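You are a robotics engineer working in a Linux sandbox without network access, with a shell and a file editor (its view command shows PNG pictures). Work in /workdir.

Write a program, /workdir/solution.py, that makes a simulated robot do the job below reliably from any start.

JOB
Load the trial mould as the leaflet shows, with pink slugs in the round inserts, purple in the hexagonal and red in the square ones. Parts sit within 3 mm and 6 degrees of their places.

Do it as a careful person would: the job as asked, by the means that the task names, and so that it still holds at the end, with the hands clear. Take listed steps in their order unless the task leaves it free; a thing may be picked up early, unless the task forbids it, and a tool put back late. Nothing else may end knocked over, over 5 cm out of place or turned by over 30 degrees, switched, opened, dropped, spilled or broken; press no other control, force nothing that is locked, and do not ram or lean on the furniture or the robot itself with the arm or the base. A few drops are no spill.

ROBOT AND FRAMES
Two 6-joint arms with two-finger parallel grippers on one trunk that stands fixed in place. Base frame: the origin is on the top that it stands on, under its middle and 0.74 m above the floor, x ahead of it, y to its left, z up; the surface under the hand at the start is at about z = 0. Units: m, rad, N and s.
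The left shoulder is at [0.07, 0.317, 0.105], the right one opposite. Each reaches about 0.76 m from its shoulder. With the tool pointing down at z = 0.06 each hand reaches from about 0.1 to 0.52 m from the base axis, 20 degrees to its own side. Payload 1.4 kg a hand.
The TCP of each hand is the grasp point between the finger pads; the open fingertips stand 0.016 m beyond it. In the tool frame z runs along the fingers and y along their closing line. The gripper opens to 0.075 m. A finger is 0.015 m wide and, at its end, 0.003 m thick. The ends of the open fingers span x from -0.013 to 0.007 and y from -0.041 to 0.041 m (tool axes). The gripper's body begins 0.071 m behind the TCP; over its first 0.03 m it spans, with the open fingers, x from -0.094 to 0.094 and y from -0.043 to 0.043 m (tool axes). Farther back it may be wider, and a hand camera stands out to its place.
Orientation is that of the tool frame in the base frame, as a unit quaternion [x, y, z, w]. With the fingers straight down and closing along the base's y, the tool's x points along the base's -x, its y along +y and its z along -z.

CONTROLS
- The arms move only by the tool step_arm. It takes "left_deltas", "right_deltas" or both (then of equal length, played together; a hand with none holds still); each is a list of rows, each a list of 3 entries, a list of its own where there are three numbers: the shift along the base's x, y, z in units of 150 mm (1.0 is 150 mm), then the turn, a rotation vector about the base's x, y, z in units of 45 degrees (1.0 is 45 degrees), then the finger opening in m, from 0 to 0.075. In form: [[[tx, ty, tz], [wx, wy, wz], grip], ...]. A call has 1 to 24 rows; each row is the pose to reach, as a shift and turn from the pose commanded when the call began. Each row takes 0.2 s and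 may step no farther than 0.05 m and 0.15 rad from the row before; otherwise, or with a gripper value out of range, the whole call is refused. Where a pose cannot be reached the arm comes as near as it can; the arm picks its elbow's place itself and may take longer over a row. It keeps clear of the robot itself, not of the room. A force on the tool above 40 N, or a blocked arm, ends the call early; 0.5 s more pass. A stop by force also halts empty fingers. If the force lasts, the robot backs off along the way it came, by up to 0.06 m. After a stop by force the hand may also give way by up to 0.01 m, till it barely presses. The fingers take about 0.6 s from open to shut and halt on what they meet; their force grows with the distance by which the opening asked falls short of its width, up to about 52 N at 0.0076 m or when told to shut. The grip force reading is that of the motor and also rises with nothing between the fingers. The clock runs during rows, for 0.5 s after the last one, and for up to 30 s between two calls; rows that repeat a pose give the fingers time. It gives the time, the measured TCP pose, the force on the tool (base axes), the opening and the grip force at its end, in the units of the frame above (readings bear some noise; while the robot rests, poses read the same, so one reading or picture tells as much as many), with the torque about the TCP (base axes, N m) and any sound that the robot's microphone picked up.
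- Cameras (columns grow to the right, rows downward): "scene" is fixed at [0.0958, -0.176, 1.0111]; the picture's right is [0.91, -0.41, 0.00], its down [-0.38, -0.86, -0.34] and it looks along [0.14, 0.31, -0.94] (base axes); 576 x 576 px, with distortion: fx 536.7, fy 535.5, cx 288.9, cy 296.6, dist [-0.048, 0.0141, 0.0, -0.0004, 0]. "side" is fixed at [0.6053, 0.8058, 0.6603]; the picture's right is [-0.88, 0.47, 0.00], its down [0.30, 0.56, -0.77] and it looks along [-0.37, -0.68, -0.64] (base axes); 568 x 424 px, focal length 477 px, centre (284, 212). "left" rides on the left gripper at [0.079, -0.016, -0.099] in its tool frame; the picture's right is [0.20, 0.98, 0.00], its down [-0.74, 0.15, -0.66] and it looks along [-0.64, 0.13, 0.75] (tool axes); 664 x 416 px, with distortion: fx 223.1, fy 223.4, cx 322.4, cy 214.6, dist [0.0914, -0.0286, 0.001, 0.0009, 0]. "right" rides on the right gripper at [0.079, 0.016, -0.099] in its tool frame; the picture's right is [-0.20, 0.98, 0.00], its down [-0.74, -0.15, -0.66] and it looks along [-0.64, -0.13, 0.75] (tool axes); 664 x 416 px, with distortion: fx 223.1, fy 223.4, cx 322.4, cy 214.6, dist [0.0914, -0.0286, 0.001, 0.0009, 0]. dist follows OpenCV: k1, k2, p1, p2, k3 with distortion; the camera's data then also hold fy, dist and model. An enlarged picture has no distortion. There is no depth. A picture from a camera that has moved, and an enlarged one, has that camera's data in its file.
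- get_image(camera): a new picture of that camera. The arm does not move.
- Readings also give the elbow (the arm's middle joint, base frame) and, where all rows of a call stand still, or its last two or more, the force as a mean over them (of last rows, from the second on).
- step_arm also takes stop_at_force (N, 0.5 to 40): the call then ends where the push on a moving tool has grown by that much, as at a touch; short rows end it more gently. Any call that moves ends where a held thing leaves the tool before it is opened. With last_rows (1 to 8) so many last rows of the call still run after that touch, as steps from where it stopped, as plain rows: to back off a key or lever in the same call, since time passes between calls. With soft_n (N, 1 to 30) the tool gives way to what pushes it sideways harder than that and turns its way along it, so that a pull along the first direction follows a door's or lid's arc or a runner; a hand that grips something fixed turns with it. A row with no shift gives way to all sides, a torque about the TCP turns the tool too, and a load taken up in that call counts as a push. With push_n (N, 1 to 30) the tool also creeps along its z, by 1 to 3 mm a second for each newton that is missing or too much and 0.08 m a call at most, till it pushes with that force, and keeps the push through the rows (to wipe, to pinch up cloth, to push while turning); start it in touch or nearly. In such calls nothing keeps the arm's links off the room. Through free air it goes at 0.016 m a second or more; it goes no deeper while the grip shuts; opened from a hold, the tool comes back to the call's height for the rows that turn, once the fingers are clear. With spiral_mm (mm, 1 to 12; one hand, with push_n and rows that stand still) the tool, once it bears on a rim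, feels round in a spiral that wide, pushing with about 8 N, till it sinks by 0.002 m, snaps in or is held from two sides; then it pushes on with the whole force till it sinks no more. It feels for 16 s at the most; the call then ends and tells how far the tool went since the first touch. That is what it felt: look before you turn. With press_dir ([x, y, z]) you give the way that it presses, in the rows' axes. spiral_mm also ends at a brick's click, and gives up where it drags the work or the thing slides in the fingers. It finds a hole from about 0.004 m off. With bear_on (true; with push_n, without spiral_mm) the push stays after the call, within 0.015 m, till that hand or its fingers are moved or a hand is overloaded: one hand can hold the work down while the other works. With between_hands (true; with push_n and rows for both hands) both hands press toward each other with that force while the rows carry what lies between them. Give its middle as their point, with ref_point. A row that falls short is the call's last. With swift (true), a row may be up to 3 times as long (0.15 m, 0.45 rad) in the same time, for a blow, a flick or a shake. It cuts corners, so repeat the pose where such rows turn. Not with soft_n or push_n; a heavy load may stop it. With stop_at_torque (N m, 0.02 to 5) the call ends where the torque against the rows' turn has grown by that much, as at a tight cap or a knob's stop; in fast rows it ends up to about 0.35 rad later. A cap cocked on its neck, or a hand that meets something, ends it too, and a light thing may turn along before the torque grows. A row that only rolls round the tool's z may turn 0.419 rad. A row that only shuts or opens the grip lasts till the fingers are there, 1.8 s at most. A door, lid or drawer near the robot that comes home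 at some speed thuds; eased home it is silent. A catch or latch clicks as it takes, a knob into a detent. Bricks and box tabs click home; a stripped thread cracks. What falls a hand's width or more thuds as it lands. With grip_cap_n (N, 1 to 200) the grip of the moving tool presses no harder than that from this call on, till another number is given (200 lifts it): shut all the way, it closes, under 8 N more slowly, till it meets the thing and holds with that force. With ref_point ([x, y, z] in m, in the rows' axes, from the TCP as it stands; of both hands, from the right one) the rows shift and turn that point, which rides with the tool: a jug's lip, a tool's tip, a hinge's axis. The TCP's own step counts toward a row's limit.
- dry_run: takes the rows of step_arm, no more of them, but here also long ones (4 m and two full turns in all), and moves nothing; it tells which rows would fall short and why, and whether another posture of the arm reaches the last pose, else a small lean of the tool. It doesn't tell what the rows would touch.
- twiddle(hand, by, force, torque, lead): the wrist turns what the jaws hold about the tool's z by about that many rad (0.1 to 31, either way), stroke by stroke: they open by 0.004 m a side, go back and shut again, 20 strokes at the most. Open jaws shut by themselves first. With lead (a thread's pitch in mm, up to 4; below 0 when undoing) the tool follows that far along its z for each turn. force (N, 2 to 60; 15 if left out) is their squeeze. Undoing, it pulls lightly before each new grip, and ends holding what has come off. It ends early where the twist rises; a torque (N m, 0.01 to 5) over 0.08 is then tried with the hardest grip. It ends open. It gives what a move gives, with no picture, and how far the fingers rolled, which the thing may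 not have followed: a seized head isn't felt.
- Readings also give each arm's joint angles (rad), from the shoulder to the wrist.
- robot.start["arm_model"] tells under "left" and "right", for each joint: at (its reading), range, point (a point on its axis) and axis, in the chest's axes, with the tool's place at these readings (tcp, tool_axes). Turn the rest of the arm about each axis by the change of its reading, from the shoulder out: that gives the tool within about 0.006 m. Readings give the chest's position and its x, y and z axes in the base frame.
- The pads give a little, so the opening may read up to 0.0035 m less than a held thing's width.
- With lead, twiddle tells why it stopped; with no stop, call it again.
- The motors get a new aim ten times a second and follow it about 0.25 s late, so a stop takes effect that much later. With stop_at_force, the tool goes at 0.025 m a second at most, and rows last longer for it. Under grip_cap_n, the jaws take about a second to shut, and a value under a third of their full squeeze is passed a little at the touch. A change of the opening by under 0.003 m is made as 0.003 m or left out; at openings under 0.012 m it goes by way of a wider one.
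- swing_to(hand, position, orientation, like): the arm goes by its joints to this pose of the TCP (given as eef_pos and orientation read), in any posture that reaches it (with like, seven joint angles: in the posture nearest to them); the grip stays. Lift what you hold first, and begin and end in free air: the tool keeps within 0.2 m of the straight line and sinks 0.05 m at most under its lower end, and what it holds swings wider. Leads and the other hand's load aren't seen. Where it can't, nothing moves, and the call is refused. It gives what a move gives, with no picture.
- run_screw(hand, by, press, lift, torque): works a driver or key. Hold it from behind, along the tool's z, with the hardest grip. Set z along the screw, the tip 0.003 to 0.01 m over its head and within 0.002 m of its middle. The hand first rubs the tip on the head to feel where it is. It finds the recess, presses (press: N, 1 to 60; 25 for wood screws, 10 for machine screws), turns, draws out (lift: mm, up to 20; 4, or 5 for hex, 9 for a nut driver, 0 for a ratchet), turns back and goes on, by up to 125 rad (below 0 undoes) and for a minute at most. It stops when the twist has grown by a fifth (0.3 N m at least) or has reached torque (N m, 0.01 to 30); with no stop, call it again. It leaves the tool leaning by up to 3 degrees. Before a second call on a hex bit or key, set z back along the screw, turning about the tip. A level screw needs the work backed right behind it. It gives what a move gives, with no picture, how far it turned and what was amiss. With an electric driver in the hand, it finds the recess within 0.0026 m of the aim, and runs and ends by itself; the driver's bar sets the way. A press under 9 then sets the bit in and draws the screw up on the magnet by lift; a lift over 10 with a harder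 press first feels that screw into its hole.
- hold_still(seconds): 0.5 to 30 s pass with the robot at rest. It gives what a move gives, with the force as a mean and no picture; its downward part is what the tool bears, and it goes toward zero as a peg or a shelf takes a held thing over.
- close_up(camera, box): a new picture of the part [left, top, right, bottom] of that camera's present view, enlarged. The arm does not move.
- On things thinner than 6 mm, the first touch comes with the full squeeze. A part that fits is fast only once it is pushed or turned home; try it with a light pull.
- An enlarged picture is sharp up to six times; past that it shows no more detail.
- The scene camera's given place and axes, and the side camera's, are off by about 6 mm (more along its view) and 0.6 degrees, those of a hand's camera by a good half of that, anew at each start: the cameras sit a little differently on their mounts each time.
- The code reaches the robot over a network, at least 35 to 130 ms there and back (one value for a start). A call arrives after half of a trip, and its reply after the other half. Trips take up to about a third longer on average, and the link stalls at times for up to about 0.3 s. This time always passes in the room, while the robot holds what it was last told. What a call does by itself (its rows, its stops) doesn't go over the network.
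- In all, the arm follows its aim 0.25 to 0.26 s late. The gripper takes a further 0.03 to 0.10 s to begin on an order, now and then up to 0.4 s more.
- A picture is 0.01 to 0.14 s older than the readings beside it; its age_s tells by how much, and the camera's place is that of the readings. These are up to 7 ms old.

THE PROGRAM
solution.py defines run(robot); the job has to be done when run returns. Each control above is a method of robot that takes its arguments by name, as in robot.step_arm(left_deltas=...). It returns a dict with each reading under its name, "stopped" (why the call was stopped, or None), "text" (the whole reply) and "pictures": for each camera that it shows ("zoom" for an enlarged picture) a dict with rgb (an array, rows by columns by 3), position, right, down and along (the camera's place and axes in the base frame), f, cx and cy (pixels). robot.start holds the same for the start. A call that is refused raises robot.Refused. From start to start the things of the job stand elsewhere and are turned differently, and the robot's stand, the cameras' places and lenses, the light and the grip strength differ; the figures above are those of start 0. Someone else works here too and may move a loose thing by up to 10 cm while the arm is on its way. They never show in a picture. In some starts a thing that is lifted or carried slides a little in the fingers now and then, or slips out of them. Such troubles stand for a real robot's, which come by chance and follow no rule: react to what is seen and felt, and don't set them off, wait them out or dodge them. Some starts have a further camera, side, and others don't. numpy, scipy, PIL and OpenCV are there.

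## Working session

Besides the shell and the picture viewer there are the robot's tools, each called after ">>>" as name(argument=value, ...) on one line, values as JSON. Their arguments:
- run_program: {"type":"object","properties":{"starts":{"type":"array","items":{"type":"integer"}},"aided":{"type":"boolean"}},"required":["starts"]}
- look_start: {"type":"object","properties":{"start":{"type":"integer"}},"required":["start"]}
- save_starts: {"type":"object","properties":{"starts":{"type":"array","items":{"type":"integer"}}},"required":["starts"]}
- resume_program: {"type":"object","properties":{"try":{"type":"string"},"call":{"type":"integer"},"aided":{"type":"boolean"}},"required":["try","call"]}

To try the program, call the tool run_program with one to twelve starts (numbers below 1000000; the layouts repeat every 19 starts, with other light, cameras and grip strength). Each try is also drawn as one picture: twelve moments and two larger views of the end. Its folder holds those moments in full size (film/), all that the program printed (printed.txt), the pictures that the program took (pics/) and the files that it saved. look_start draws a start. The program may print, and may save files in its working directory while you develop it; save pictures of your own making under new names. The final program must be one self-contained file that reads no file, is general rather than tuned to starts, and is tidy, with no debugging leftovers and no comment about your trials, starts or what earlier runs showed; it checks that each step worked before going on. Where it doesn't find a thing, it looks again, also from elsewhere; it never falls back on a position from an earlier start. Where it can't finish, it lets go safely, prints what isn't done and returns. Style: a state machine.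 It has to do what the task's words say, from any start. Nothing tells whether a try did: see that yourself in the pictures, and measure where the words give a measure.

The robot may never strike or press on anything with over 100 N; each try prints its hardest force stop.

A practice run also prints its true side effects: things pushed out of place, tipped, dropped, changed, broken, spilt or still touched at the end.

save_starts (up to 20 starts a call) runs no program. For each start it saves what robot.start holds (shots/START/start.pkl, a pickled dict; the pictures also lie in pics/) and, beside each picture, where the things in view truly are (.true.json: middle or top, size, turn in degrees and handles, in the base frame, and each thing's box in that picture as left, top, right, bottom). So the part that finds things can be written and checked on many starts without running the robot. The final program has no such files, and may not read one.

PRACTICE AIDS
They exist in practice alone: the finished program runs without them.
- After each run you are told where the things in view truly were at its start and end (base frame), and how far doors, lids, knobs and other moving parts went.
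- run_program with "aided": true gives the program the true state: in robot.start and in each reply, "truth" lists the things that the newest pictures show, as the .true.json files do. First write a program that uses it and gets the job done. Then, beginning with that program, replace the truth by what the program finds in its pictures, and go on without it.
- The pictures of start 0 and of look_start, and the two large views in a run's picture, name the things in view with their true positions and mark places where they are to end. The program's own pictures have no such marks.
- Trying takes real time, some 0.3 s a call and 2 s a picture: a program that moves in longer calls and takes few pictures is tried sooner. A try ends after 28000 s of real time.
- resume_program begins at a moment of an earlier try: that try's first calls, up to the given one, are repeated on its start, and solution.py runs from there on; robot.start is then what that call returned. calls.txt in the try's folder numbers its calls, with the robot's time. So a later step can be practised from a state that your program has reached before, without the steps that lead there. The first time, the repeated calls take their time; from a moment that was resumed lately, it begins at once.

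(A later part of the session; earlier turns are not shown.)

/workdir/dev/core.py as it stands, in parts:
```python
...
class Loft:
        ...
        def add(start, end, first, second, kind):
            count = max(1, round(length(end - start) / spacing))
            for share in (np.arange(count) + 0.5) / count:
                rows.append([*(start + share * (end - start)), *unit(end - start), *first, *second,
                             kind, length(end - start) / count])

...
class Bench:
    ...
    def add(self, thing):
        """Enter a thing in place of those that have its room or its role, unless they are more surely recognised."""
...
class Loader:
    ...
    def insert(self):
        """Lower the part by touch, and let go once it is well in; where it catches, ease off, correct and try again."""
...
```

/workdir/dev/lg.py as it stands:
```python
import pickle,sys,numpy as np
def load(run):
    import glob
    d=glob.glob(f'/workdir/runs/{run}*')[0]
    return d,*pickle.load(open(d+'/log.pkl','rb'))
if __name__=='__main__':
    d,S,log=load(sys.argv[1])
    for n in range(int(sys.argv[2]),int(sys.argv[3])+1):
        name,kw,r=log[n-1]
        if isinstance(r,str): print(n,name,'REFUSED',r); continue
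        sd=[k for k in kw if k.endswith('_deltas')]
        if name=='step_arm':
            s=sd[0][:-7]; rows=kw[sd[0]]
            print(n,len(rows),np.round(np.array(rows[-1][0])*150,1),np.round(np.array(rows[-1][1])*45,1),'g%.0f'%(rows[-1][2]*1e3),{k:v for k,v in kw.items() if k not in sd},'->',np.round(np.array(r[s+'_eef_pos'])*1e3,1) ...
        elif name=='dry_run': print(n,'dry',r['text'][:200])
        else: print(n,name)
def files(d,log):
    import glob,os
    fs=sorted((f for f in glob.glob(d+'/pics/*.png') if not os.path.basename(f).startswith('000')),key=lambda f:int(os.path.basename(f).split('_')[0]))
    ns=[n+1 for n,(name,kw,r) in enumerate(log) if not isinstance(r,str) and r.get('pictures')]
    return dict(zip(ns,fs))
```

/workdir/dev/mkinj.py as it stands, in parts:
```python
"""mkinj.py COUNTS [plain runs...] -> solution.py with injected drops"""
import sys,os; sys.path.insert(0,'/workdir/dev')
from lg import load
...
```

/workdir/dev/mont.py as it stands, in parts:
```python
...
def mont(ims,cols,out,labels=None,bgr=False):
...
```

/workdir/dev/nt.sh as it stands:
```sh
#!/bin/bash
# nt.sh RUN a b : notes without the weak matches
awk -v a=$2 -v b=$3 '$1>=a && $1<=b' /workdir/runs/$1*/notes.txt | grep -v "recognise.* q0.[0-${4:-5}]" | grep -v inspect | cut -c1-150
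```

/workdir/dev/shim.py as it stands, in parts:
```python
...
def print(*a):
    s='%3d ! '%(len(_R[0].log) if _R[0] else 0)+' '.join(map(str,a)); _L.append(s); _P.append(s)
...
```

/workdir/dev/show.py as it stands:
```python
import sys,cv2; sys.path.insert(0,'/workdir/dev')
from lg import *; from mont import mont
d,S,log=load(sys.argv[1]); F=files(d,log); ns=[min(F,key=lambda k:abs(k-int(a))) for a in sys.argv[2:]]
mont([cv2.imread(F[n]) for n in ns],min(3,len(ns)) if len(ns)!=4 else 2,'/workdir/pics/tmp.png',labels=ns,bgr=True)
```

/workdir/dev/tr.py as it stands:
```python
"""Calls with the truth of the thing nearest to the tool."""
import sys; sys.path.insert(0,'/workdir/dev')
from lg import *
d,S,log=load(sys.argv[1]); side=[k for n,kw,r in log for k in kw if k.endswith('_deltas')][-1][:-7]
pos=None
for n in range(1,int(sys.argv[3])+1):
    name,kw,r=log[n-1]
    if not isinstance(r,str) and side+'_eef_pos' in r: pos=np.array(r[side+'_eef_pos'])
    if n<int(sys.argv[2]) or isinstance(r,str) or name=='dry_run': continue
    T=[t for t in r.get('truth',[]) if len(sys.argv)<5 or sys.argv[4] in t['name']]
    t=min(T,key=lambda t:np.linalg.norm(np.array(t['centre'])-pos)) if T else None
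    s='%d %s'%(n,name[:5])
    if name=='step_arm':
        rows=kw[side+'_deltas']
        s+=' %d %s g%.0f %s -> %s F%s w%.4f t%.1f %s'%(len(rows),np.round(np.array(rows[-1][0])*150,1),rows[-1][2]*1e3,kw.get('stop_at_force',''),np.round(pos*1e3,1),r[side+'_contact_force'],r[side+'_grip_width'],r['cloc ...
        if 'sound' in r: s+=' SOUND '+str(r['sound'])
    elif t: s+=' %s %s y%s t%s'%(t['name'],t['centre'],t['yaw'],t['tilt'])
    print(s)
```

```bash
cd /workdir; bash dev/nt.sh 016_start201 480 585 3; python dev/tr.py 016_start201 485 525 pink | head -50; ls runs/016_start201 runs/016_start201/film
```

```text
480  check red slug q0.84 s0.51 c0.00 at(177 -412 30.8|0.6) d(-0.5 0.8 0.7|0.4 -0.0)
480 CHOOSE  t=964
482  plan seatings 0.0 0.5477
482 PICK pink slug t=965
484  pick pink slug q0.86 s0.79 c1.00 at(156 -556 5.0|0.3) d(-13.1 0.8 3.7|0.3 -0.1)
486  pick pink slug q0.85 s0.80 c1.00 at(155 -556 4.7|0.2) d(-1.1 0.5 -0.3|0.1 0.3)
488  grip pink slug 0.0167
489 CARRY pink slug t=975
490  hold pink slug q0.93 s0.48 c0.00 at(154 -555 89.1|0.4) d(0.8 -0.4 1.3|0.2 0.0)
493  inject above [ 154.3112 -300.5258   91.5682]
495 ! ALIGN: INJECTED above pink slug
495 RECOVER pink slug t=984
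497 REVIEW  t=986
500  sight mould q0.71 s0.85 c0.00 at(201 -361 -0.4|0.3) d(1.9 -1.3 -0.4|0.3 -0.2)
515  sight mould q0.69 s0.88 c0.00 at(202 -360 -0.2|0.2) d(0.3 0.5 0.2|0.3 0.2)
517 CHOOSE  t=1004
517 SEARCH pink slug t=1004
521  recognise pink slug q0.49 s0.78 c0.00 at(162 -310 42.9|6.3)
525  recognise pink slug q0.53 s0.58 c0.00 at(175 -320 31.6|26.4)
529  recognise pink slug q0.64 s0.68 c0.00 at(167 -313 41.8|23.8)
533  recognise pink slug q0.42 s0.82 c0.00 at(171 -303 44.2|25.4)
537  recognise pink slug q0.54 s0.71 c0.00 at(165 -314 44.7|23.1)
541  recognise pink slug q0.49 s0.78 c0.00 at(172 -309 45.7|30.6)
545  recognise pink slug q0.62 s0.67 c0.00 at(168 -312 42.8|22.5)
549  recognise pink slug q0.75 s0.65 c0.00 at(168 -314 43.1|12.4)
549 CHOOSE  t=1063
549 SURVEY  t=1063
552  recognise lid q0.75 s0.92 c0.81 at(379 -523 -1.2|0.4)
552  echoes 0.0
552  recognise rack q0.83 s0.69 c0.74 at(358 -147 -0.1|0.5)
552  echoes 0.0
553  recognise thermometer q0.76 s0.89 c0.76 at(336 -247 8.2|0.3)
553  echoes 0.097
554  recognise guide pin q0.88 s0.57 c0.26 at(349 -189 11.1|0.3)
557  recognise rack q0.84 s0.77 c0.78 at(358 -148 0.5|0.5)
557  echoes 0.0
557  recognise tray q0.77 s0.80 c0.94 at(136 -620 -3.7|0.2)
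557  echoes 0.0
558  recognise guide pin q0.87 s0.62 c0.55 at(348 -191 12.3|0.2)
558  echoes 0.0527
559  recognise guide pin q0.87 s0.65 c0.47 at(359 -144 11.9|0.2)
559  echoes 0.061
560  recognise guide pin q0.88 s0.66 c0.70 at(369 -97 12.7|0.2)
560  echoes 0.0598
561  recognise purple slug q0.90 s0.90 c0.95 at(109 -559 3.8|0.4)
561  echoes 0.0
564  recognise lid q0.41 s0.68 c0.92 at(138 -610 1.2|2.2)
564  recognise lid q0.41 s0.23 c0.99 at(201 -367 -0.7|0.2)
564  recognise tray q0.74 s0.68 c0.99 at(136 -620 -2.9|0.2)
564  echoes 0.0
567  recognise lid q0.76 s0.85 c0.88 at(379 -526 1.4|0.2)
567  echoes 0.0
567  recognise lid q0.56 s0.18 c1.00 at(135 -612 -0.2|0.2)
567  recognise tray q0.96 s0.31 c0.79 at(383 -534 0.4|0.1)
567  recognise tray q0.67 s0.30 c0.99 at(134 -619 0.1|0.3)
570  recognise lid q0.68 s0.81 c0.85 at(381 -526 1.0|0.3)
570  echoes 0.0
570  recognise tray q0.96 s0.28 c0.76 at(384 -535 0.5|0.0)
573  recognise rack q0.87 s0.70 c0.90 at(361 -147 2.4|0.7)
573  echoes 0.0
577  recognise rack q0.88 s0.43 c0.95 at(361 -143 0.8|0.7)
578  recognise guide pin q0.88 s0.71 c0.48 at(382 -46 14.1|0.6)
578  echoes 0.0
581  recognise rack q0.91 s0.70 c0.92 at(359 -144 -0.5|0.4)
581  echoes 0.0
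584  recognise rack q0.88 s0.63 c0.89 at(358 -146 0.1|0.4)
584  echoes 0.0
584 CHOOSE  t=1126
584 SEARCH pink slug t=1126
485 step_ 12 [-15.   -1.3 -56. ] g32 25 -> [ 164.8 -569.    54.8] F[0.4, 1.0, 1.0] w0.0317 t617.1 
486 close
487 step_ 7 [ -0.2  -1.  -20.1] g32 8 -> [ 165.4 -569.7   34.8] F[-0.1, 0.5, 1.4] w0.0317 t619.2 
488 step_ 2 [0 0 0] g0  -> [ 164.5 -570.1   33.6] F[-0.5, 0.6, 0.7] w0.0167 t621.2 
489 step_ 6 [ 0.3  3.6 85.6] g0  -> [ 164.1 -566.2  116.9] F[-0.1, -1.1, -1.1] w0.0167 t623.0 
490 close
492 step_ 11 [ 17.4 250.4  -1.8] g0  -> [ 182.8 -316.7  117.2] F[2.0, 0.9, 2.9] w0.0167 t626.4 
493 step_ 1 [-14.6  15.5   0.1] g0  -> [ 168.5 -302.   117.4] F[-0.7, 0.8, 1.1] w0.0167 t627.1 
494 step_ 2 [0 0 0] g27  -> [ 168.1 -301.5  117.4] F[0.4, 0.4, 1.2] w0.0266 t628.5 
495 step_ 2 [0 0 0] g0  -> [ 168.  -301.9  117.3] F[0.4, 0.9, 1.0] w0.0000 t630.6 
496 step_ 2 [0 0 0] g32  -> [ 168.  -301.9  117.2] F[-0.3, 0.1, 0.3] w0.0320 t631.8 
497 step_ 4 [-0.4  0.4 23. ] g32  -> [ 167.6 -301.5  140.8] F[-1.3, 0.4, -2.1] w0.0320 t633.2 
499 step_ 9 [ 44.2 -59.4  -1. ] g75  -> [ 209.9 -359.4  140.7] F[-1.8, 1.7, -2.6] w0.0749 t635.8 
500 get_i
501 close
502 close
503 close
504 close
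505 close
506 close
507 close
508 close
509 close
510 close
511 close
512 close
514 step_ 8 [ 1.6  0.1 -0.7] g75  -> [ 212.  -360.8  139.4] F[0.1, -0.3, -1.6] w0.0749 t641.0 
515 get_i
516 close
517 close
519 step_ 8 [12.  61.9  0. ] g75  -> [ 223.5 -299.   138.8] F[-2.0, -0.9, -2.4] w0.0749 t644.1 
520 get_i
521 close
523 step_ 8 [-0.6  1.9  0.9] g75  -> [ 225.1 -295.8  140.6] F[2.5, 0.5, 1.4] w0.0749 t648.5 
524 get_i
525 close
runs/016_start201:
calls.txt
film
film.png
log.pkl
notes.txt
pics
printed.txt
solution.py

runs/016_start201/film:
00_0s.png
01_39s.png
02_76s.png
03_112s.png
04_161s.png
05_239s.png
06_308s.png
07_430s.png
08_600s.png
09_740s.png
10_870s.png
11_1012s.png
```

```bash
cd /workdir; python dev/show.py 016_start201 500 505 512 520 526 532
```

```text
(no output)
```

View /workdir/pics/tmp.png

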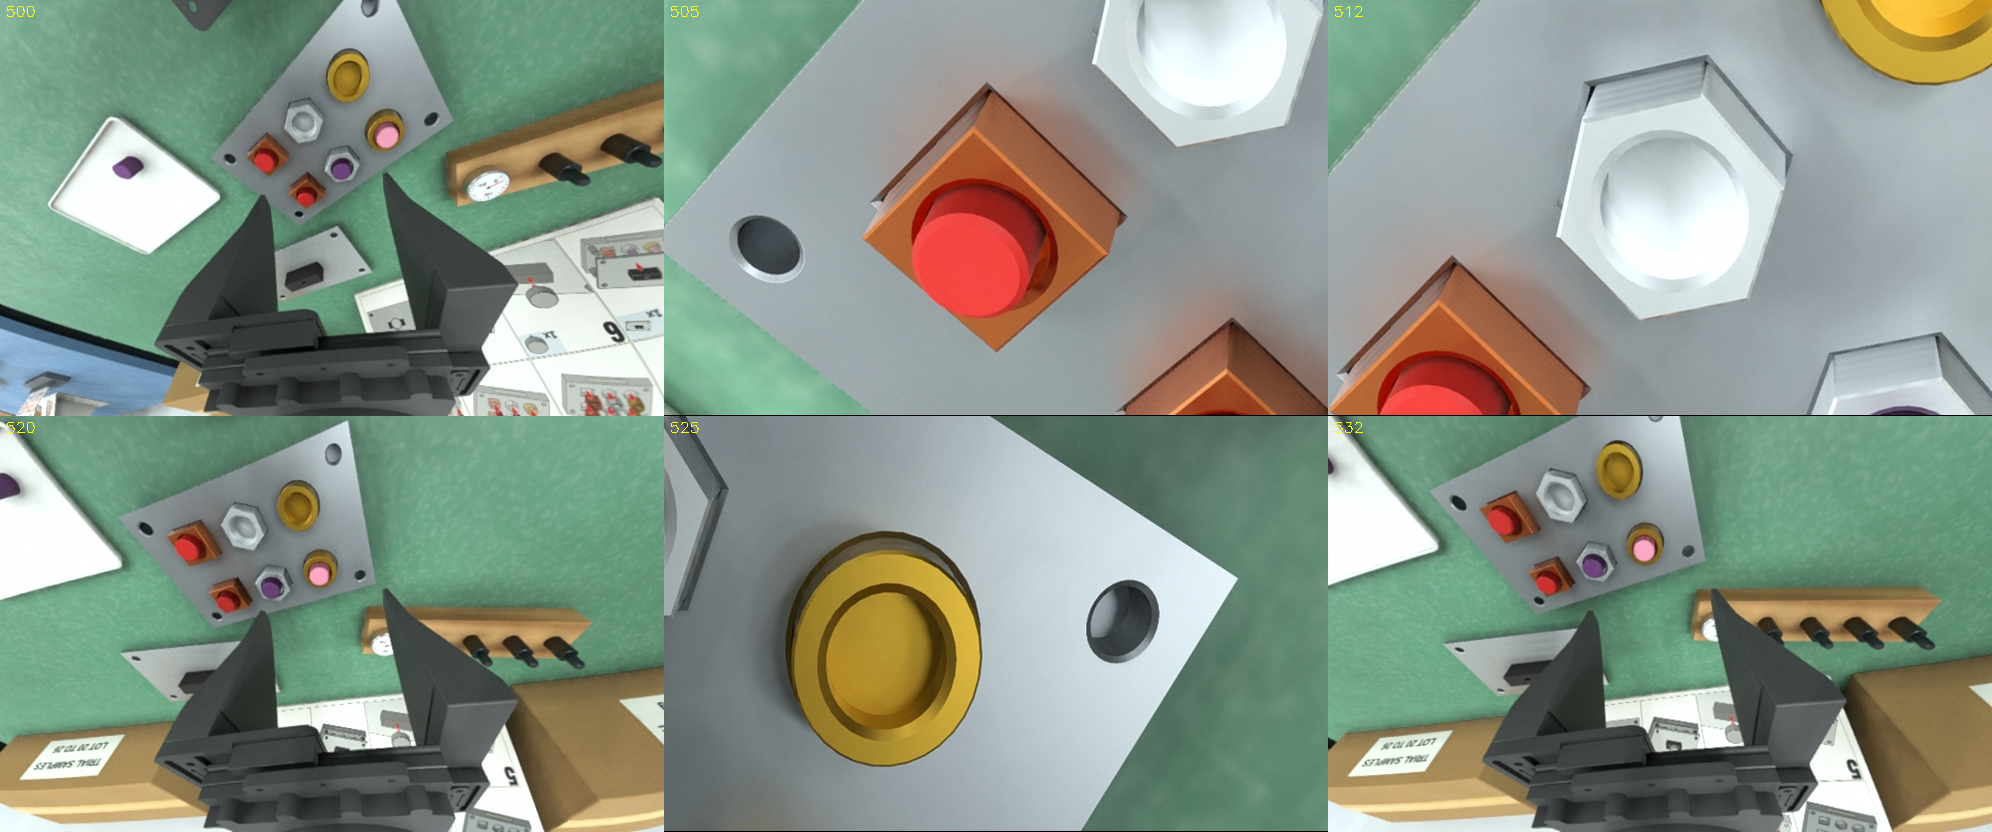

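View /workdir/runs/016_start201/film.png

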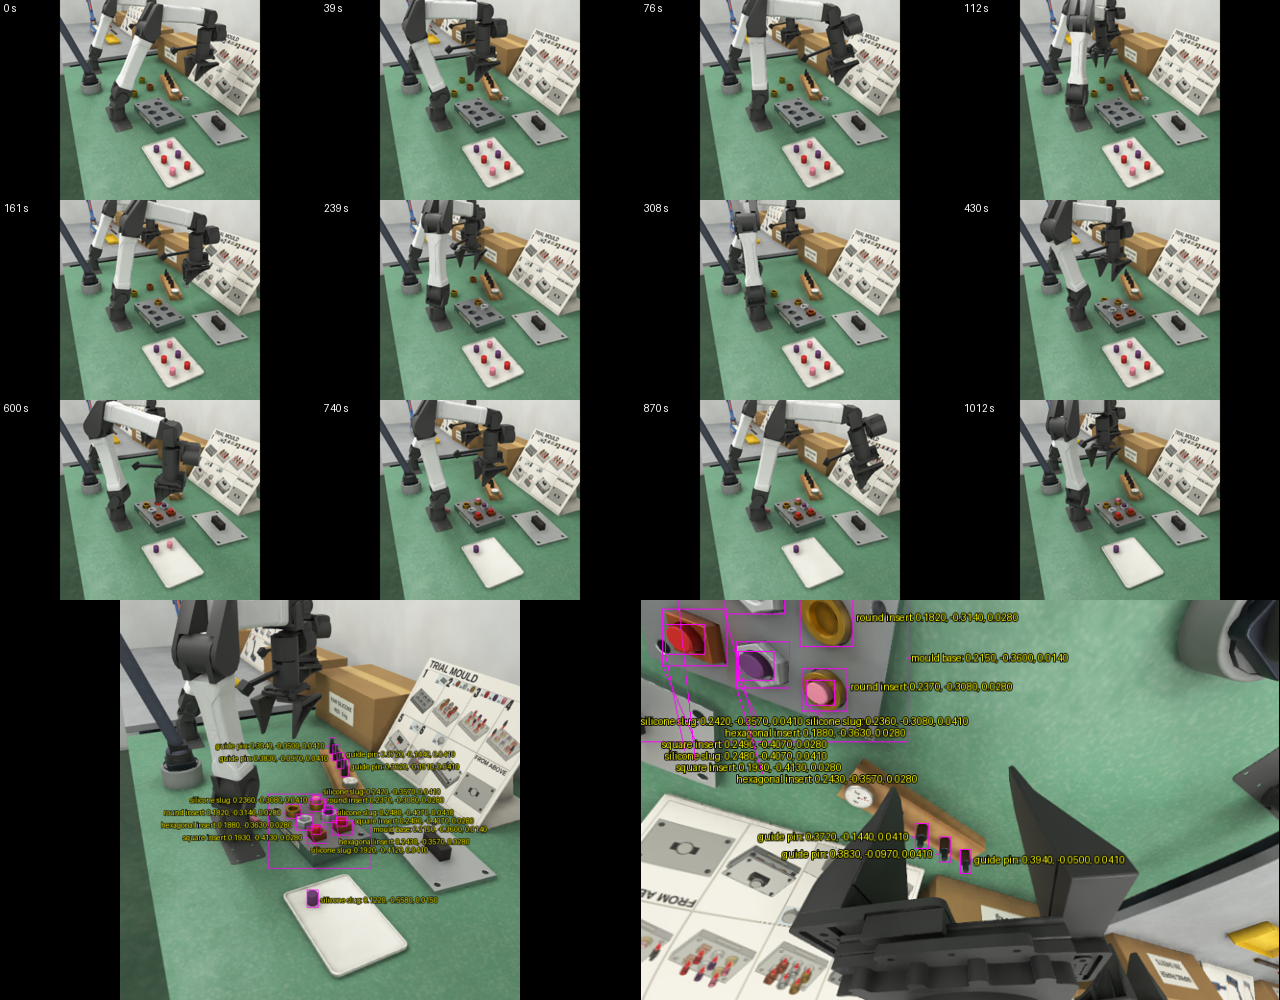

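```bash
cd /workdir; cat runs/016_start201/printed.txt; sed -n 490,500p runs/016_start201/calls.txt | cut -c1-300; python - <<'E'
import sys; sys.path.insert(0,'/workdir/dev')
from lg import *
d,S,log=load('016_start201')
for n in range(492,500):
    r=log[n-1][2]
    if not isinstance(r,str): print(n, r.get('text','')[-300:].replace('\n',' | '))
seen=set()
for n in range(495,len(log)):
    r=log[n-1][2]
    if not isinstance(r,str):
        for t in r.get('truth',[]):
            if 'pink' in t['name']:
                k=(t['name'],tuple(t['centre']))
                if k not in seen: seen.add(k); print(n,k)
E
```

```text
818 calls, 1530 s, 9 remarks
176 ! PICK: the square insert is not where it was
287 ! CARRY: INJECTED mid round insert
426 ! ALIGN: INJECTED above red slug
495 ! ALIGN: INJECTED above pink slug
817 ! Not done: 4 x guide pin
817 ! Not done: 1 x lid
817 ! Not done: 1 x thermometer
490 623.0 s close_up
491 623.3 s dry_run
492 626.4 s step_arm
493 627.1 s step_arm
494 628.5 s step_arm
495 630.6 s step_arm
496 631.8 s step_arm
497 633.2 s step_arm
498 633.3 s dry_run
499 635.8 s step_arm
500 635.8 s get_image
492 0167 | right_grip_force: 12.6 | right_joint angles: [-0.332, -0.496, 0.0, 2.22, 1.37, 1.583, 0.635] | right_elbow: [-0.04, -0.2659, 0.3373] | right joints allow a turn about the tool's z of: [1.396, -3.142] | chest position: [0.0001, 0.0, 0.1051] | chest axes: [[1.0, 0.0, 0.0], [0.0, 1.0, 0.0], [0.0, 0.0, 1.0]]
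493 167 | right_grip_force: 12.6 | right_joint angles: [-0.265, -0.569, 0.0, 2.253, 1.412, 1.583, 0.702] | right_elbow: [-0.058, -0.268, 0.328] | right joints allow a turn about the tool's z of: [1.047, -2.967] | chest position: [0.0001, 0.0, 0.1051] | chest axes: [[1.0, 0.0, 0.0], [0.0, 1.0, 0.0], [0.0, 0.0, 1.0]]
494 0266 | right_grip_force: 0.1 | right_joint angles: [-0.262, -0.569, 0.0, 2.253, 1.414, 1.581, 0.7] | right_elbow: [-0.0579, -0.268, 0.3271] | right joints allow a turn about the tool's z of: [1.047, -2.967] | chest position: [0.0001, 0.0, 0.1051] | chest axes: [[1.0, 0.0, 0.0], [0.0, 1.0, 0.0], [0.0, 0.0, 1.0]]
495 .0 | right_grip_force: 0.0 | right_joint angles: [-0.265, -0.569, 0.0, 2.253, 1.414, 1.581, 0.696] | right_elbow: [-0.0578, -0.268, 0.3281] | right joints allow a turn about the tool's z of: [1.047, -2.967] | chest position: [0.0001, 0.0, 0.1051] | chest axes: [[1.0, 0.0, 0.0], [0.0, 1.0, 0.0], [0.0, 0.0, 1.0]]
496 32 | right_grip_force: 0.0 | right_joint angles: [-0.265, -0.567, 0.0, 2.253, 1.414, 1.581, 0.696] | right_elbow: [-0.0578, -0.268, 0.3281] | right joints allow a turn about the tool's z of: [1.047, -2.967] | chest position: [0.0001, 0.0, 0.1051] | chest axes: [[1.0, 0.0, 0.0], [0.0, 1.0, 0.0], [0.0, 0.0, 1.0]]
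497 032 | right_grip_force: 0.1 | right_joint angles: [-0.264, -0.557, 0.0, 2.154, 1.499, 1.581, 0.698] | right_elbow: [-0.055, -0.2691, 0.329] | right joints allow a turn about the tool's z of: [0.349, -2.269] | chest position: [0.0001, 0.0, 0.1051] | chest axes: [[1.0, 0.0, 0.0], [0.0, 1.0, 0.0], [0.0, 0.0, 1.0]]
498 every row is in reach
499 749 | right_grip_force: 0.1 | right_joint angles: [-0.38, -0.291, 0.0, 2.004, 1.388, 1.585, 0.063] | right_elbow: [0.0081, -0.2789, 0.3581] | right joints allow a turn about the tool's z of: [2.094, -2.269] | chest position: [0.0001, 0.0, 0.1051] | chest axes: [[1.0, 0.0, 0.0], [0.0, 1.0, 0.0], [0.0, 0.0, 1.0]]
```

```bash
cd /workdir; python - <<'E'
import sys,cv2; sys.path.insert(0,'/workdir/dev')
from lg import *; from mont import mont
d,S,log=load('016_start201'); F=files(d,log)
ns=[n for n in range(517,660) if log[n-1][0]=='get_image']
print(ns)
import numpy as np
out=[]
for n in ns:
    im=cv2.imread(F[n]); hsv=cv2.cvtColor(im,cv2.COLOR_BGR2HSV)
    m=((hsv[...,0]>=161)|(hsv[...,0]<=4))&(hsv[...,1]>45)&(hsv[...,1]<140)&(hsv[...,2]>90)
    k,l,st,c=cv2.connectedComponentsWithStats(m.astype(np.uint8))
    print(n,[(tuple(np.round(c[i]).astype(int)),st[i,4]) for i in range(1,k) if st[i,4]>40])
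mont([cv2.imread(F[n]) for n in ns[3:15]],3,'/workdir/pics/tmp.png',labels=ns[3:15],bgr=True)
E
```

```text
[520, 524, 528, 532, 536, 540, 544, 548, 552, 557, 564, 567, 570, 573, 577, 581, 584, 587, 591, 595, 599, 603, 607, 611, 615, 619, 627, 631, 634, 637, 640, 645, 648, 651, 654, 658]
520 [((np.int64(319), np.int64(158)), np.int32(376))]
524 [((np.int64(432), np.int64(7)), np.int32(483)), ((np.int64(308), np.int64(146)), np.int32(405)), ((np.int64(29), np.int64(372)), np.int32(41)), ((np.int64(128), np.int64(405)), np.int32(44))]
528 [((np.int64(211), np.int64(17)), np.int32(898)), ((np.int64(330), np.int64(157)), np.int32(378)), ((np.int64(583), np.int64(242)), np.int32(46)), ((np.int64(599), np.int64(396)), np.int32(48)), ((np.int64(581), np.int64(399)), np.int32(47)), ((np.int64(627), np.int64(402)), np.int32(78)), ((np.int64(105), np.int64(411)), np.int32(104)), ((np.int64(602), np.int64(412)), np.int32(44))]
532 [((np.int64(316), np.int64(132)), np.int32(453))]
536 [((np.int64(60), np.int64(52)), np.int32(47)), ((np.int64(239), np.int64(147)), np.int32(451))]
540 [((np.int64(395), np.int64(123)), np.int32(519)), ((np.int64(628), np.int64(403)), np.int32(41))]
544 [((np.int64(70), np.int64(66)), np.int32(44)), ((np.int64(243), np.int64(153)), np.int32(420))]
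548 [((np.int64(393), np.int64(130)), np.int32(495))]
552 [((np.int64(268), np.int64(125)), np.int32(409))]
557 [((np.int64(361), np.int64(106)), np.int32(459)), ((np.int64(472), np.int64(399)), np.int32(47)), ((np.int64(470), np.int64(411)), np.int32(42))]
564 [((np.int64(459), np.int64(24)), np.int32(929)), ((np.int64(125), np.int64(405)), np.int32(213))]
567 [((np.int64(595), np.int64(263)), np.int32(48)), ((np.int64(592), np.int64(290)), np.int32(45)), ((np.int64(21), np.int64(329)), np.int32(500)), ((np.int64(54), np.int64(335)), np.int32(68)), ((np.int64(10), np.int64(357)), np.int32(112)), ((np.int64(38), np.int64(358)), np.int32(49))]
570 []
573 [((np.int64(49), np.int64(317)), np.int32(51)), ((np.int64(70), np.int64(317)), np.int32(41)), ((np.int64(90), np.int64(326)), np.int32(70)), ((np.int64(36), np.int64(331)), np.int32(53)), ((np.int64(59), np.int64(330)), np.int32(45)), ((np.int64(78), np.int64(339)), np.int32(70)), ((np.int64(68), np.int64(383)), np.int32(68)), ((np.int64(6), np.int64(385)), np.int32(143))]
577 [((np.int64(508), np.int64(357)), np.int32(75))]
581 []
584 [((np.int64(170), np.int64(86)), np.int32(626)), ((np.int64(21), np.int64(376)), np.int32(47)), ((np.int64(39), np.int64(380)), np.int32(41)), ((np.int64(6), np.int64(387)), np.int32(46)), ((np.int64(24), np.int64(391)), np.int32(46)), ((np.int64(51), np.int64(391)), np.int32(59)), ((np.int64(37), np.int64(403)), np.int32(63))]
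587 [((np.int64(319), np.int64(157)), np.int32(379))]
591 [((np.int64(434), np.int64(8)), np.int32(561)), ((np.int64(309), np.int64(148)), np.int32(408)), ((np.int64(30), np.int64(373)), np.int32(43))]
595 [((np.int64(211), np.int64(16)), np.int32(845)), ((np.int64(331), np.int64(155)), np.int32(382)), ((np.int64(581), np.int64(239)), np.int32(49)), ((np.int64(597), np.int64(392)), np.int32(43)), ((np.int64(579), np.int64(396)), np.int32(50)), ((np.int64(625), np.int64(398)), np.int32(80)), ((np.int64(581), np.int64(410)), np.int32(48)), ((np.int64(600), np.int64(407)), np.int32(46)), ((np.int64(106), np.int64(410)), np.int32(113)), ((np.int64(627), np.int64(412)), np.int32(58))]
599 [((np.int64(314), np.int64(133)), np.int32(458))]
603 [((np.int64(58), np.int64(50)), np.int32(49)), ((np.int64(238), np.int64(146)), np.int32(456))]
607 [((np.int64(394), np.int64(124)), np.int32(508))]
611 [((np.int64(68), np.int64(62)), np.int32(43)), ((np.int64(241), np.int64(151)), np.int32(405))]
615 [((np.int64(396), np.int64(129)), np.int32(502)), ((np.int64(629), np.int64(406)), np.int32(41))]
619 [((np.int64(358), np.int64(142)), np.int32(351)), ((np.int64(459), np.int64(403)), np.int32(48))]
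627 [((np.int64(445), np.int64(80)), np.int32(637)), ((np.int64(621), np.int64(372)), np.int32(42)), ((np.int64(114), np.int64(405)), np.int32(219))]
631 []
634 []
637 [((np.int64(659), np.int64(94)), np.int32(63)), ((np.int64(596), np.int64(273)), np.int32(47)), ((np.int64(628), np.int64(278)), np.int32(101)), ((np.int64(594), np.int64(287)), np.int32(45)), ((np.int64(569), np.int64(292)), np.int32(47)), ((np.int64(625), np.int64(293)), np.int32(98)), ((np.int64(11), np.int64(330)), np.int32(52)), ((np.int64(648), np.int64(338)), np.int32(73)), ((np.int64(576), np.int64(344)), np.int32(161)), ((np.int64(77), np.int64(351)), np.int32(70)), ((np.int64(27), np.int64(350)), np.int32(55))]
640 []
645 [((np.int64(24), np.int64(321)), np.int32(49)), ((np.int64(45), np.int64(321)), np.int32(41)), ((np.int64(11), np.int64(334)), np.int32(50)), ((np.int64(65), np.int64(330)), np.int32(66)), ((np.int64(33), np.int64(334)), np.int32(43)), ((np.int64(53), np.int64(343)), np.int32(67)), ((np.int64(42), np.int64(385)), np.int32(68))]
648 [((np.int64(25), np.int64(61)), np.int32(60)), ((np.int64(180), np.int64(121)), np.int32(460)), ((np.int64(29), np.int64(384)), np.int32(45)), ((np.int64(46), np.int64(387)), np.int32(41)), ((np.int64(15), np.int64(394)), np.int32(47)), ((np.int64(58), np.int64(398)), np.int32(57)), ((np.int64(44), np.int64(409)), np.int32(55))]
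651 [((np.int64(275), np.int64(154)), np.int32(330))]
654 [((np.int64(318), np.int64(156)), np.int32(380))]
658 [((np.int64(437), np.int64(8)), np.int32(567)), ((np.int64(311), np.int64(148)), np.int32(399)), ((np.int64(131), np.int64(403)), np.int32(46))]
```

View /workdir/pics/tmp.png

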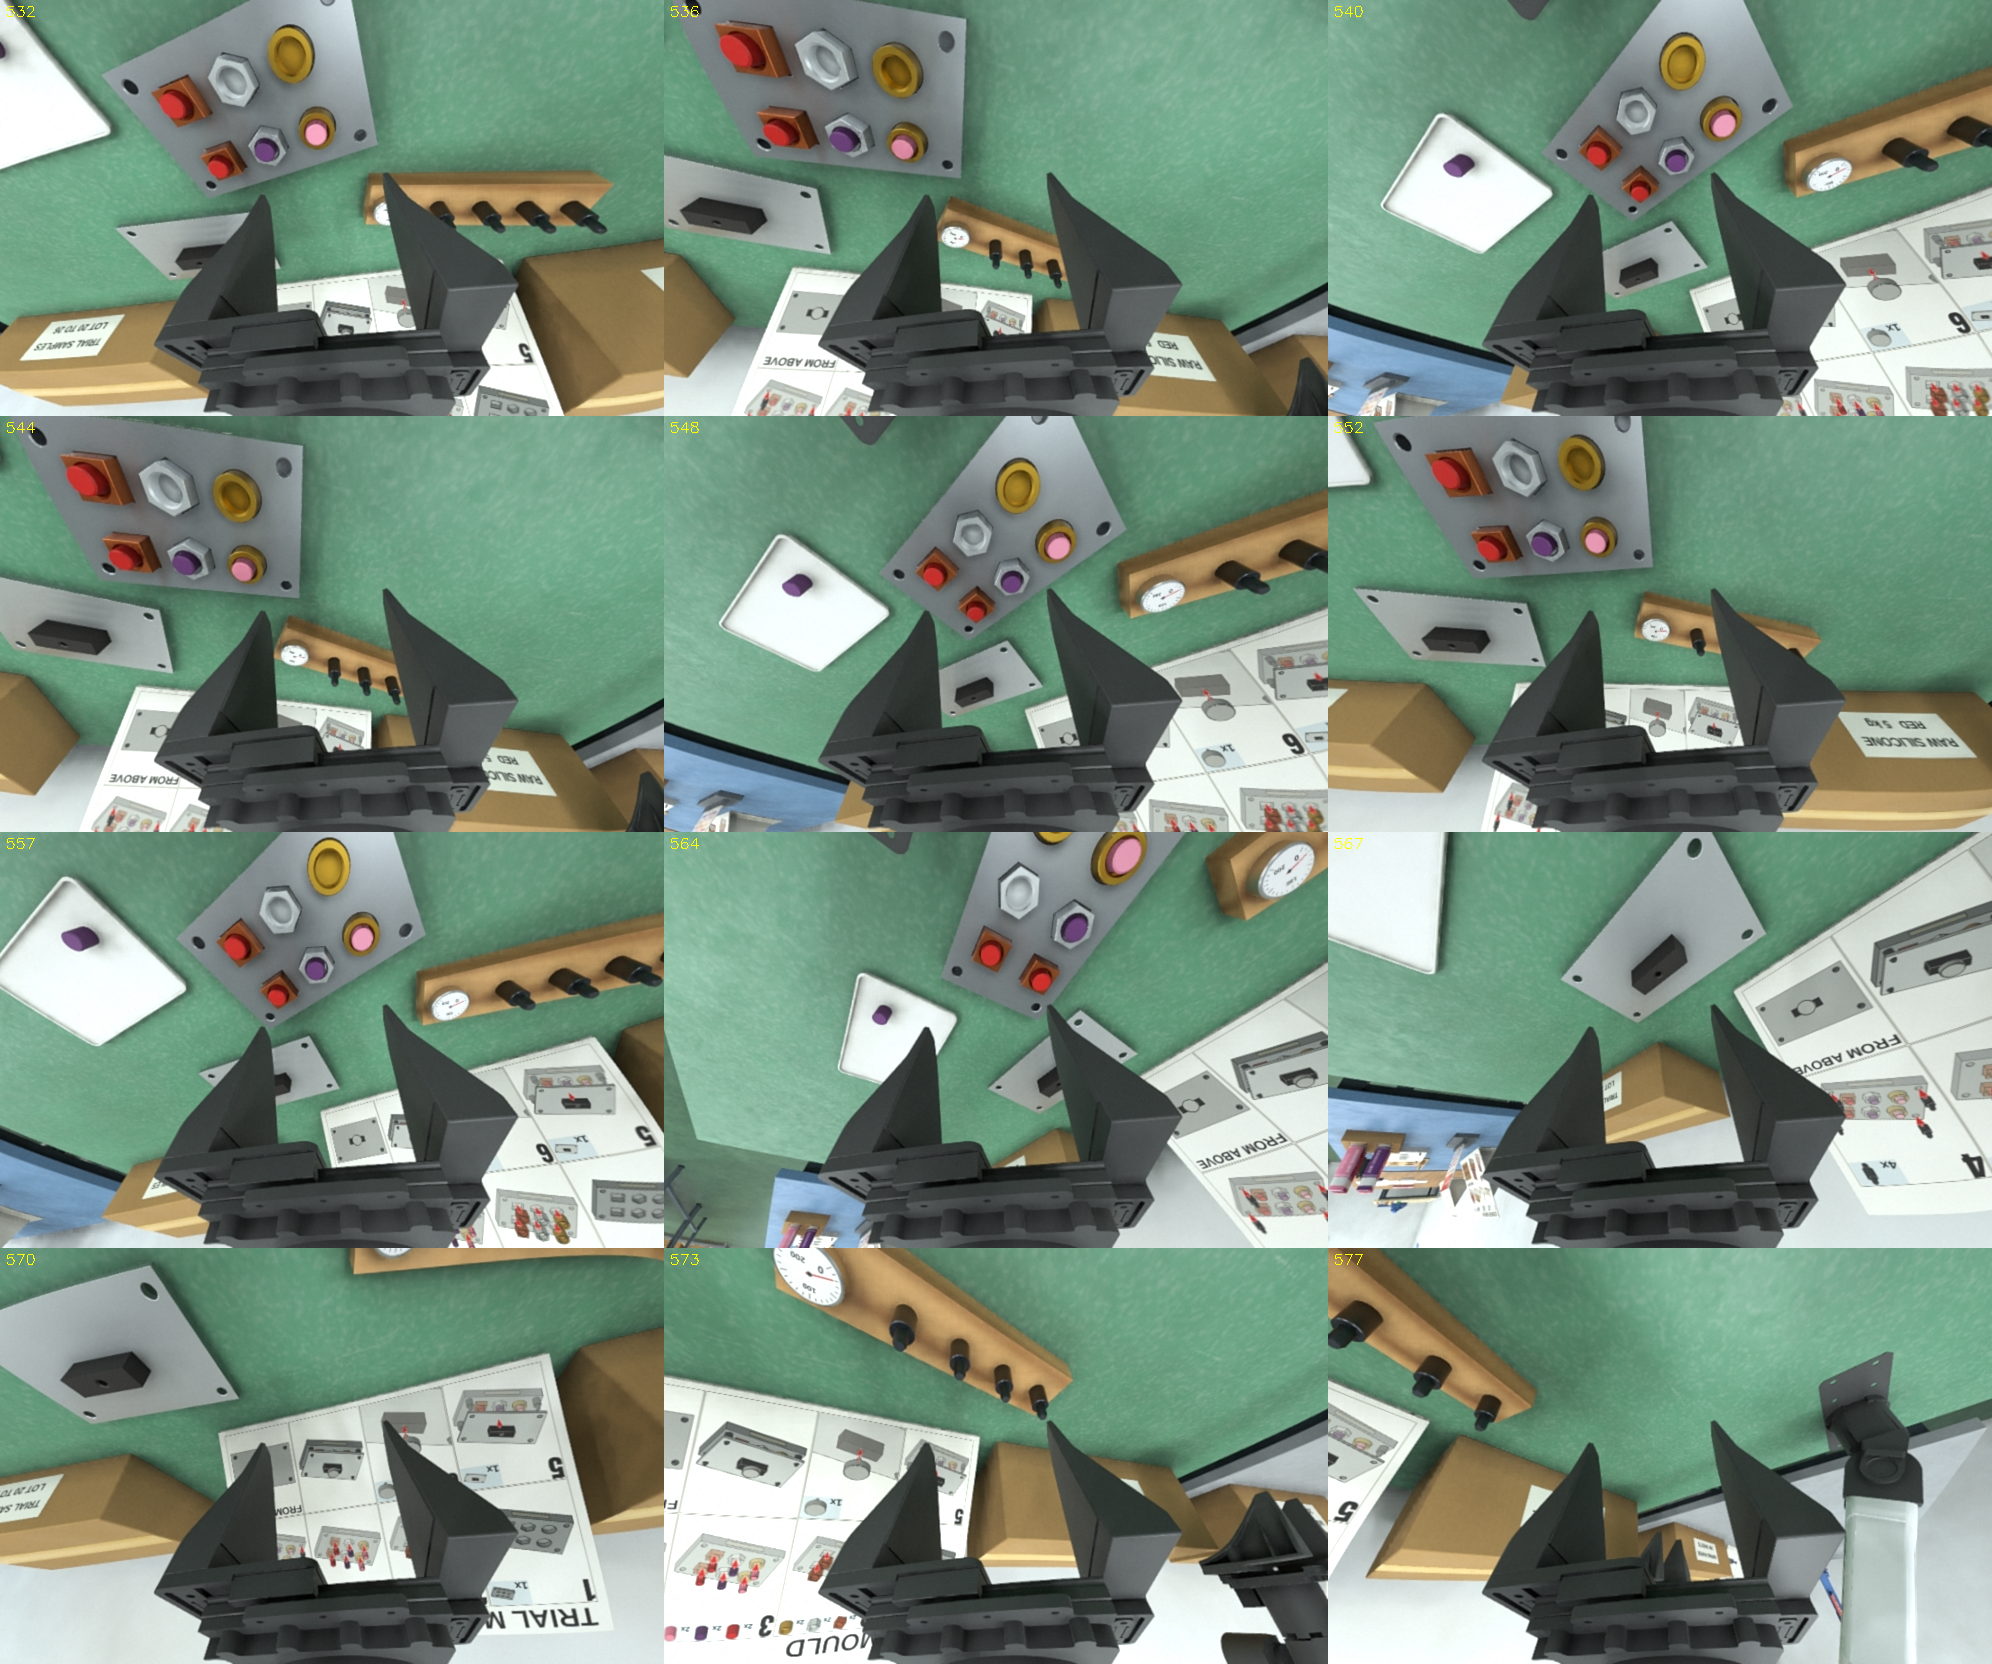

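View /workdir/runs/016_start201/film/09_740s.png

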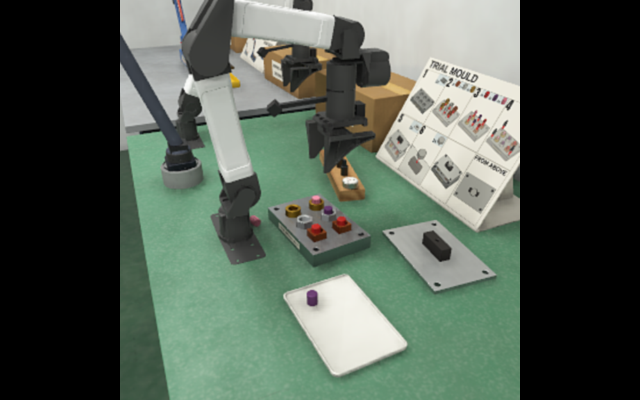

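```bash
cd /workdir; bash dev/nt.sh 016_start202 490 612 5 | head -60; cat dev/cap.py dev/replay.py dev/cases.py; python - <<'E'
import sys; sys.path.insert(0,'/workdir/dev')
from lg import *
d,S,log=load('016_start202')
for n in range(515,545):
    name,kw,r=log[n-1]
    if name=='dry_run': print(n,r['text'][:600] if not isinstance(r,str) else r)
E
```

```text
492  inject above [ 184.7103 -370.8197   90.9908]
494 ! ALIGN: INJECTED above purple slug
494 RECOVER purple slug t=897
496 REVIEW  t=899
499  sight mould q0.70 s0.87 c0.00 at(227 -361 -0.2|0.2) d(-0.4 1.5 -0.2|0.2 0.3)
514  sight mould q0.70 s0.89 c0.00 at(226 -362 -0.2|0.1) d(-1.0 -0.8 0.0|0.2 0.1)
515 CHOOSE  t=915
515 SEARCH purple slug t=915
520  recognise purple slug q0.87 s0.80 c0.99 at(139 -369 9.0|89.7)
520  echoes 0.0
520 CHOOSE  t=927
538 ! CHOOSE: the fingers cannot get at any of the parts
538 RECOVER purple slug t=953
538 REVIEW  t=953
541  sight mould q0.70 s0.87 c0.00 at(227 -362 -0.2|0.1) d(0.9 -0.4 -0.2|0.1 -0.3)
556  sight mould q0.71 s0.89 c0.00 at(226 -362 -0.3|0.1) d(-0.4 0.4 -0.1|0.1 0.3)
557 CHOOSE  t=969
557 SURVEY  t=969
560  recognise lid q0.79 s0.93 c0.80 at(389 -545 -0.9|0.3)
560  echoes 0.0
561  recognise thermometer q0.81 s0.65 c0.73 at(390 -217 8.1|0.4)
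561  echoes 0.0071
562  recognise guide pin q0.87 s0.35 c0.81 at(403 -160 11.2|0.1)
565  recognise lid q0.72 s0.43 c0.88 at(390 -544 -0.2|0.3)
565  recognise rack q0.74 s0.70 c0.78 at(410 -129 -1.1|0.4)
565  echoes 0.0
565  recognise tray q0.78 s0.94 c0.98 at(205 -611 -2.9|0.3)
565  echoes 0.0
566  recognise guide pin q0.89 s0.78 c0.87 at(413 -113 12.1|0.2)
566  echoes 0.0
567  recognise guide pin q0.89 s0.77 c0.84 at(403 -160 12.0|0.2)
567  echoes 0.0
568  recognise guide pin q0.90 s0.37 c0.90 at(423 -66 12.2|0.2)
569  recognise purple slug q0.83 s0.50 c1.00 at(139 -369 7.9|89.8)
569  echoes 0.0
572  recognise tray q0.81 s0.74 c0.99 at(205 -611 -3.2|0.3)
572  echoes 0.0
575  recognise lid q0.80 s0.89 c0.86 at(393 -547 1.4|0.3)
575  echoes 0.0
575  recognise tray q0.87 s0.56 c0.96 at(204 -611 -1.9|0.8)
575  echoes 0.0
578  recognise lid q0.73 s0.80 c0.86 at(392 -545 0.3|0.3)
578  echoes 0.0
578  recognise tray q0.96 s0.27 c0.95 at(395 -555 0.4|0.3)
581  recognise rack q0.88 s0.84 c0.90 at(414 -116 1.7|0.9)
581  echoes 0.0
582  recognise guide pin q0.86 s0.55 c0.87 at(426 -65 13.5|0.3)
582  echoes 0.0432
585  recognise rack q0.92 s0.56 c0.95 at(414 -114 0.1|0.4)
585  echoes 0.0
586  recognise guide pin q0.88 s0.56 c0.85 at(436 -17 12.8|0.5)
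586  echoes 0.0506
589  recognise rack q0.90 s0.69 c0.95 at(411 -116 -1.8|0.2)
589  echoes 0.0
592 CHOOSE  t=1037
609 ! CHOOSE: the fingers cannot get at any of the parts
609 RECOVER purple slug t=1063
609 REVIEW  t=1063
612  sight mould q0.70 s0.87 c0.00 at(227 -362 -0.3|0.1) d(0.6 -0.1 -0.3|0.1 -0.2)
"""Replay runs and save every fit with its inputs: cases/RUN.pkl"""
import sys,os,io,contextlib; sys.path.insert(0,'/workdir/dev')
from replay import *
os.makedirs('/workdir/cases',exist_ok=True); os.chdir('/tmp')
for run in sys.argv[1:]:
    r=Fake(run,int(os.environ.get("UPTO",0))); m=module(r.d+'/solution.py'); out=[]; last={}
    loc=m.locate
    def locate(views,shape,guesses,sigma,blocks=(),**kw):
        f=loc(views,shape,guesses,sigma,blocks,**kw)
        last.update(views=[(v.picture.get('n'),v.camera,v.blocks) for v in views],guesses=guesses,sigma=sigma,blocks=list(blocks),where=f.where,q=f.quality,seen=f.seen); return f
    m.locate=locate; L=[None]
    init=m.Loader.__init__
    def ini(s,robot): init(s,robot); L[0]=s
    m.Loader.__init__=ini
    def note(tag,*a):
        if len(a)==4 and isinstance(a[1],m.Fit):
            s=L[0]; out.append(dict(last,tag=tag,kind=a[0],n=len(r.log),state=sys._getframe(2).f_code.co_name,tool=s.hand.tool,width=s.hand.width,hold=s.hold,part=s.part and s.part.kind.name,
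                things=[(t.kind.name,t.where,t.host is not None) for t in s.bench.things],truth=r.calls[len(r.log)-1][2].get('truth')))
    m.note=note
    with contextlib.redirect_stdout(io.StringIO()):
        try: m.run(r)
        except End: pass
    pickle.dump(out,open(f'/workdir/cases/{run}.pkl','wb')); print(run,len(out),len(r.log),len(r.calls))
"""Replay a logged run through a solution module."""
import sys,cv2,importlib.util,pickle,numpy as np
sys.path.insert(0,'/workdir/dev')
from lg import load,files
class End(BaseException): pass
class Fake:
    class Refused(Exception): pass
    def __init__(s,run,upto=None):
        s.d,s.start,s.calls=load(run); s.F=files(s.d,s.calls); s.log=[]; s.upto=upto or len(s.calls)
        for c,p in s.start['pictures'].items(): p['rgb']=cv2.imread(f'{s.d}/pics/000_{c}.png')[...,::-1].copy()
    def picture(s,n):
        p=dict(list(s.calls[n-1][2]['pictures'].values())[0]); p['rgb']=cv2.imread(s.F[n])[...,::-1].copy(); p['n']=n; return p
    def __getattr__(s,name):
        def f(**kw):
            n=len(s.log)+1
            if n>s.upto: raise End
            nm,_,r=s.calls[n-1]
            if nm!=name: print('DIVERGED at',n,nm,name); raise End
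            s.log.append(None)
            if isinstance(r,str): raise s.Refused(r)
            if r.get('pictures'): r=dict(r,pictures={list(r['pictures'])[0]:s.picture(n)})
            return r
        return f
def module(path):
    sp=importlib.util.spec_from_file_location('sol',path); m=importlib.util.module_from_spec(sp); sys.modules['sol']=m; sp.loader.exec_module(m); return m
from viz import *
from replay import Fake
import glob,os
K={k.name:k for k in KINDS}; _F={}
def fake(run):
    if run not in _F: _F[run]=Fake(run)
    return _F[run]
def allcases(pat='*'):
    for f in sorted(glob.glob(f'/workdir/cases/{pat}.pkl')):
        E=pickle.load(open(f,'rb')); run=os.path.basename(f)[:-4]
        for i,e in enumerate(E): e['run']=run; e['next']=E[i+1] if i+1<len(E) else None; yield e
def views(e): return [View(fake(e['run']).picture(n),c,b) for n,c,b in e['views']]
516 every row is in reach
521 right hand would fall short: row 20 (row 20: the arm would meet the robot's body; short by 0.091 m and 0.07 rad; no clear posture reaches the last pose from here)
522 right hand would fall short: row 8, 9, 10, 11, 12, 13, 14, 15, 16, 17, 18, 19, 20 (row 8: the arm would meet the robot's body; short by 0.003 m and 0.07 rad; no clear posture reaches the last pose from here)
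523 right hand would fall short: row 10 (row 10: the arm would meet the robot's body; short by 0.063 m and 0.0 rad; no clear posture reaches the last pose from here; it does with the tool turned by [0.436, 0.279, 0.07] rad about the base axes)
524 right hand would fall short: row 10 (row 10: the arm would meet the robot's body; short by 0.071 m and 0.0 rad; no clear posture reaches the last pose from here; it does with the tool turned by [0.436, 0.279, 0.105] rad about the base axes)
525 right hand would fall short: row 12 (row 12: the arm would meet the robot's body; short by 0.082 m and 0.0 rad; no clear posture reaches the last pose from here; it does with the tool turned by [0.419, 0.279, 0.14] rad about the base axes)
526 right hand would fall short: row 13 (row 13: the arm would meet the robot's body; short by 0.082 m and 0.0 rad; no clear posture reaches the last pose from here; it does with the tool turned by [0.419, 0.279, 0.175] rad about the base axes)
527 right hand would fall short: row 15 (row 15: the arm would meet the robot's body; short by 0.081 m and 0.0 rad; no clear posture reaches the last pose from here)
528 right hand would fall short: row 15 (row 15: the arm would meet the robot's body; short by 0.082 m and 0.0 rad; no clear posture reaches the last pose from here; it does with the tool turned by [0.384, 0.279, 0.227] rad about the base axes)
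529 right hand would fall short: row 18 (row 18: the arm would meet the robot's body; short by 0.079 m and 0.0 rad; no clear posture reaches the last pose from here)
530 right hand would fall short: row 9, 10, 11, 12, 13, 14, 15, 16, 17, 18, 19, 20 (row 9: the arm would meet the robot's body; short by 0.002 m and 0.07 rad; no clear posture reaches the last pose from here)
531 right hand would fall short: row 8, 9, 10, 11, 12, 13, 14, 15, 16, 17, 18, 19, 20 (row 8: the arm would meet the robot's body; short by 0.002 m and 0.052 rad; no clear posture reaches the last pose from here)
532 right hand would fall short: row 9, 10, 11, 12, 13, 14, 15, 16, 17, 18, 19, 20 (row 9: the arm would meet the robot's body; short by 0.007 m and 0.262 rad; no clear posture reaches the last pose from here)
533 right hand would fall short: row 5, 6 (row 5: the arm would meet the robot's body; short by 0.007 m and 0.035 rad; no clear posture reaches the last pose from here; it does with the tool turned by [0.506, -0.105, 0.0] rad about the base axes)
534 right hand would fall short: row 9, 10, 11, 12, 13, 14, 15, 16, 17, 18, 19, 20 (row 9: the arm would meet the robot's body; short by 0.001 m and 0.052 rad; no clear posture reaches the last pose from here)
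535 right hand would fall short: row 6, 7 (row 6: the arm would meet the robot's body; short by 0.008 m and 0.035 rad; no clear posture reaches the last pose from here)
536 right hand would fall short: row 17, 18, 19, 20 (row 17: the arm would meet the robot's body; short by 0.004 m and 0.105 rad; no clear posture reaches the last pose from here)
537 right hand would fall short: row 8, 9, 10, 11, 12, 13, 14, 15, 16, 17, 18, 19, 20 (row 8: the arm would meet the robot's body; short by 0.004 m and 0.087 rad; no clear posture reaches the last pose from here)
538 right hand would fall short: row 17, 18 (row 17: the arm would meet the robot's body; short by 0.01 m and 0.035 rad; no clear posture reaches the last pose from here)
539 every row is in reach
```

```bash
cd /workdir; python dev/show.py 016_start202 518 519 522 523
```

```text
(no output)
```

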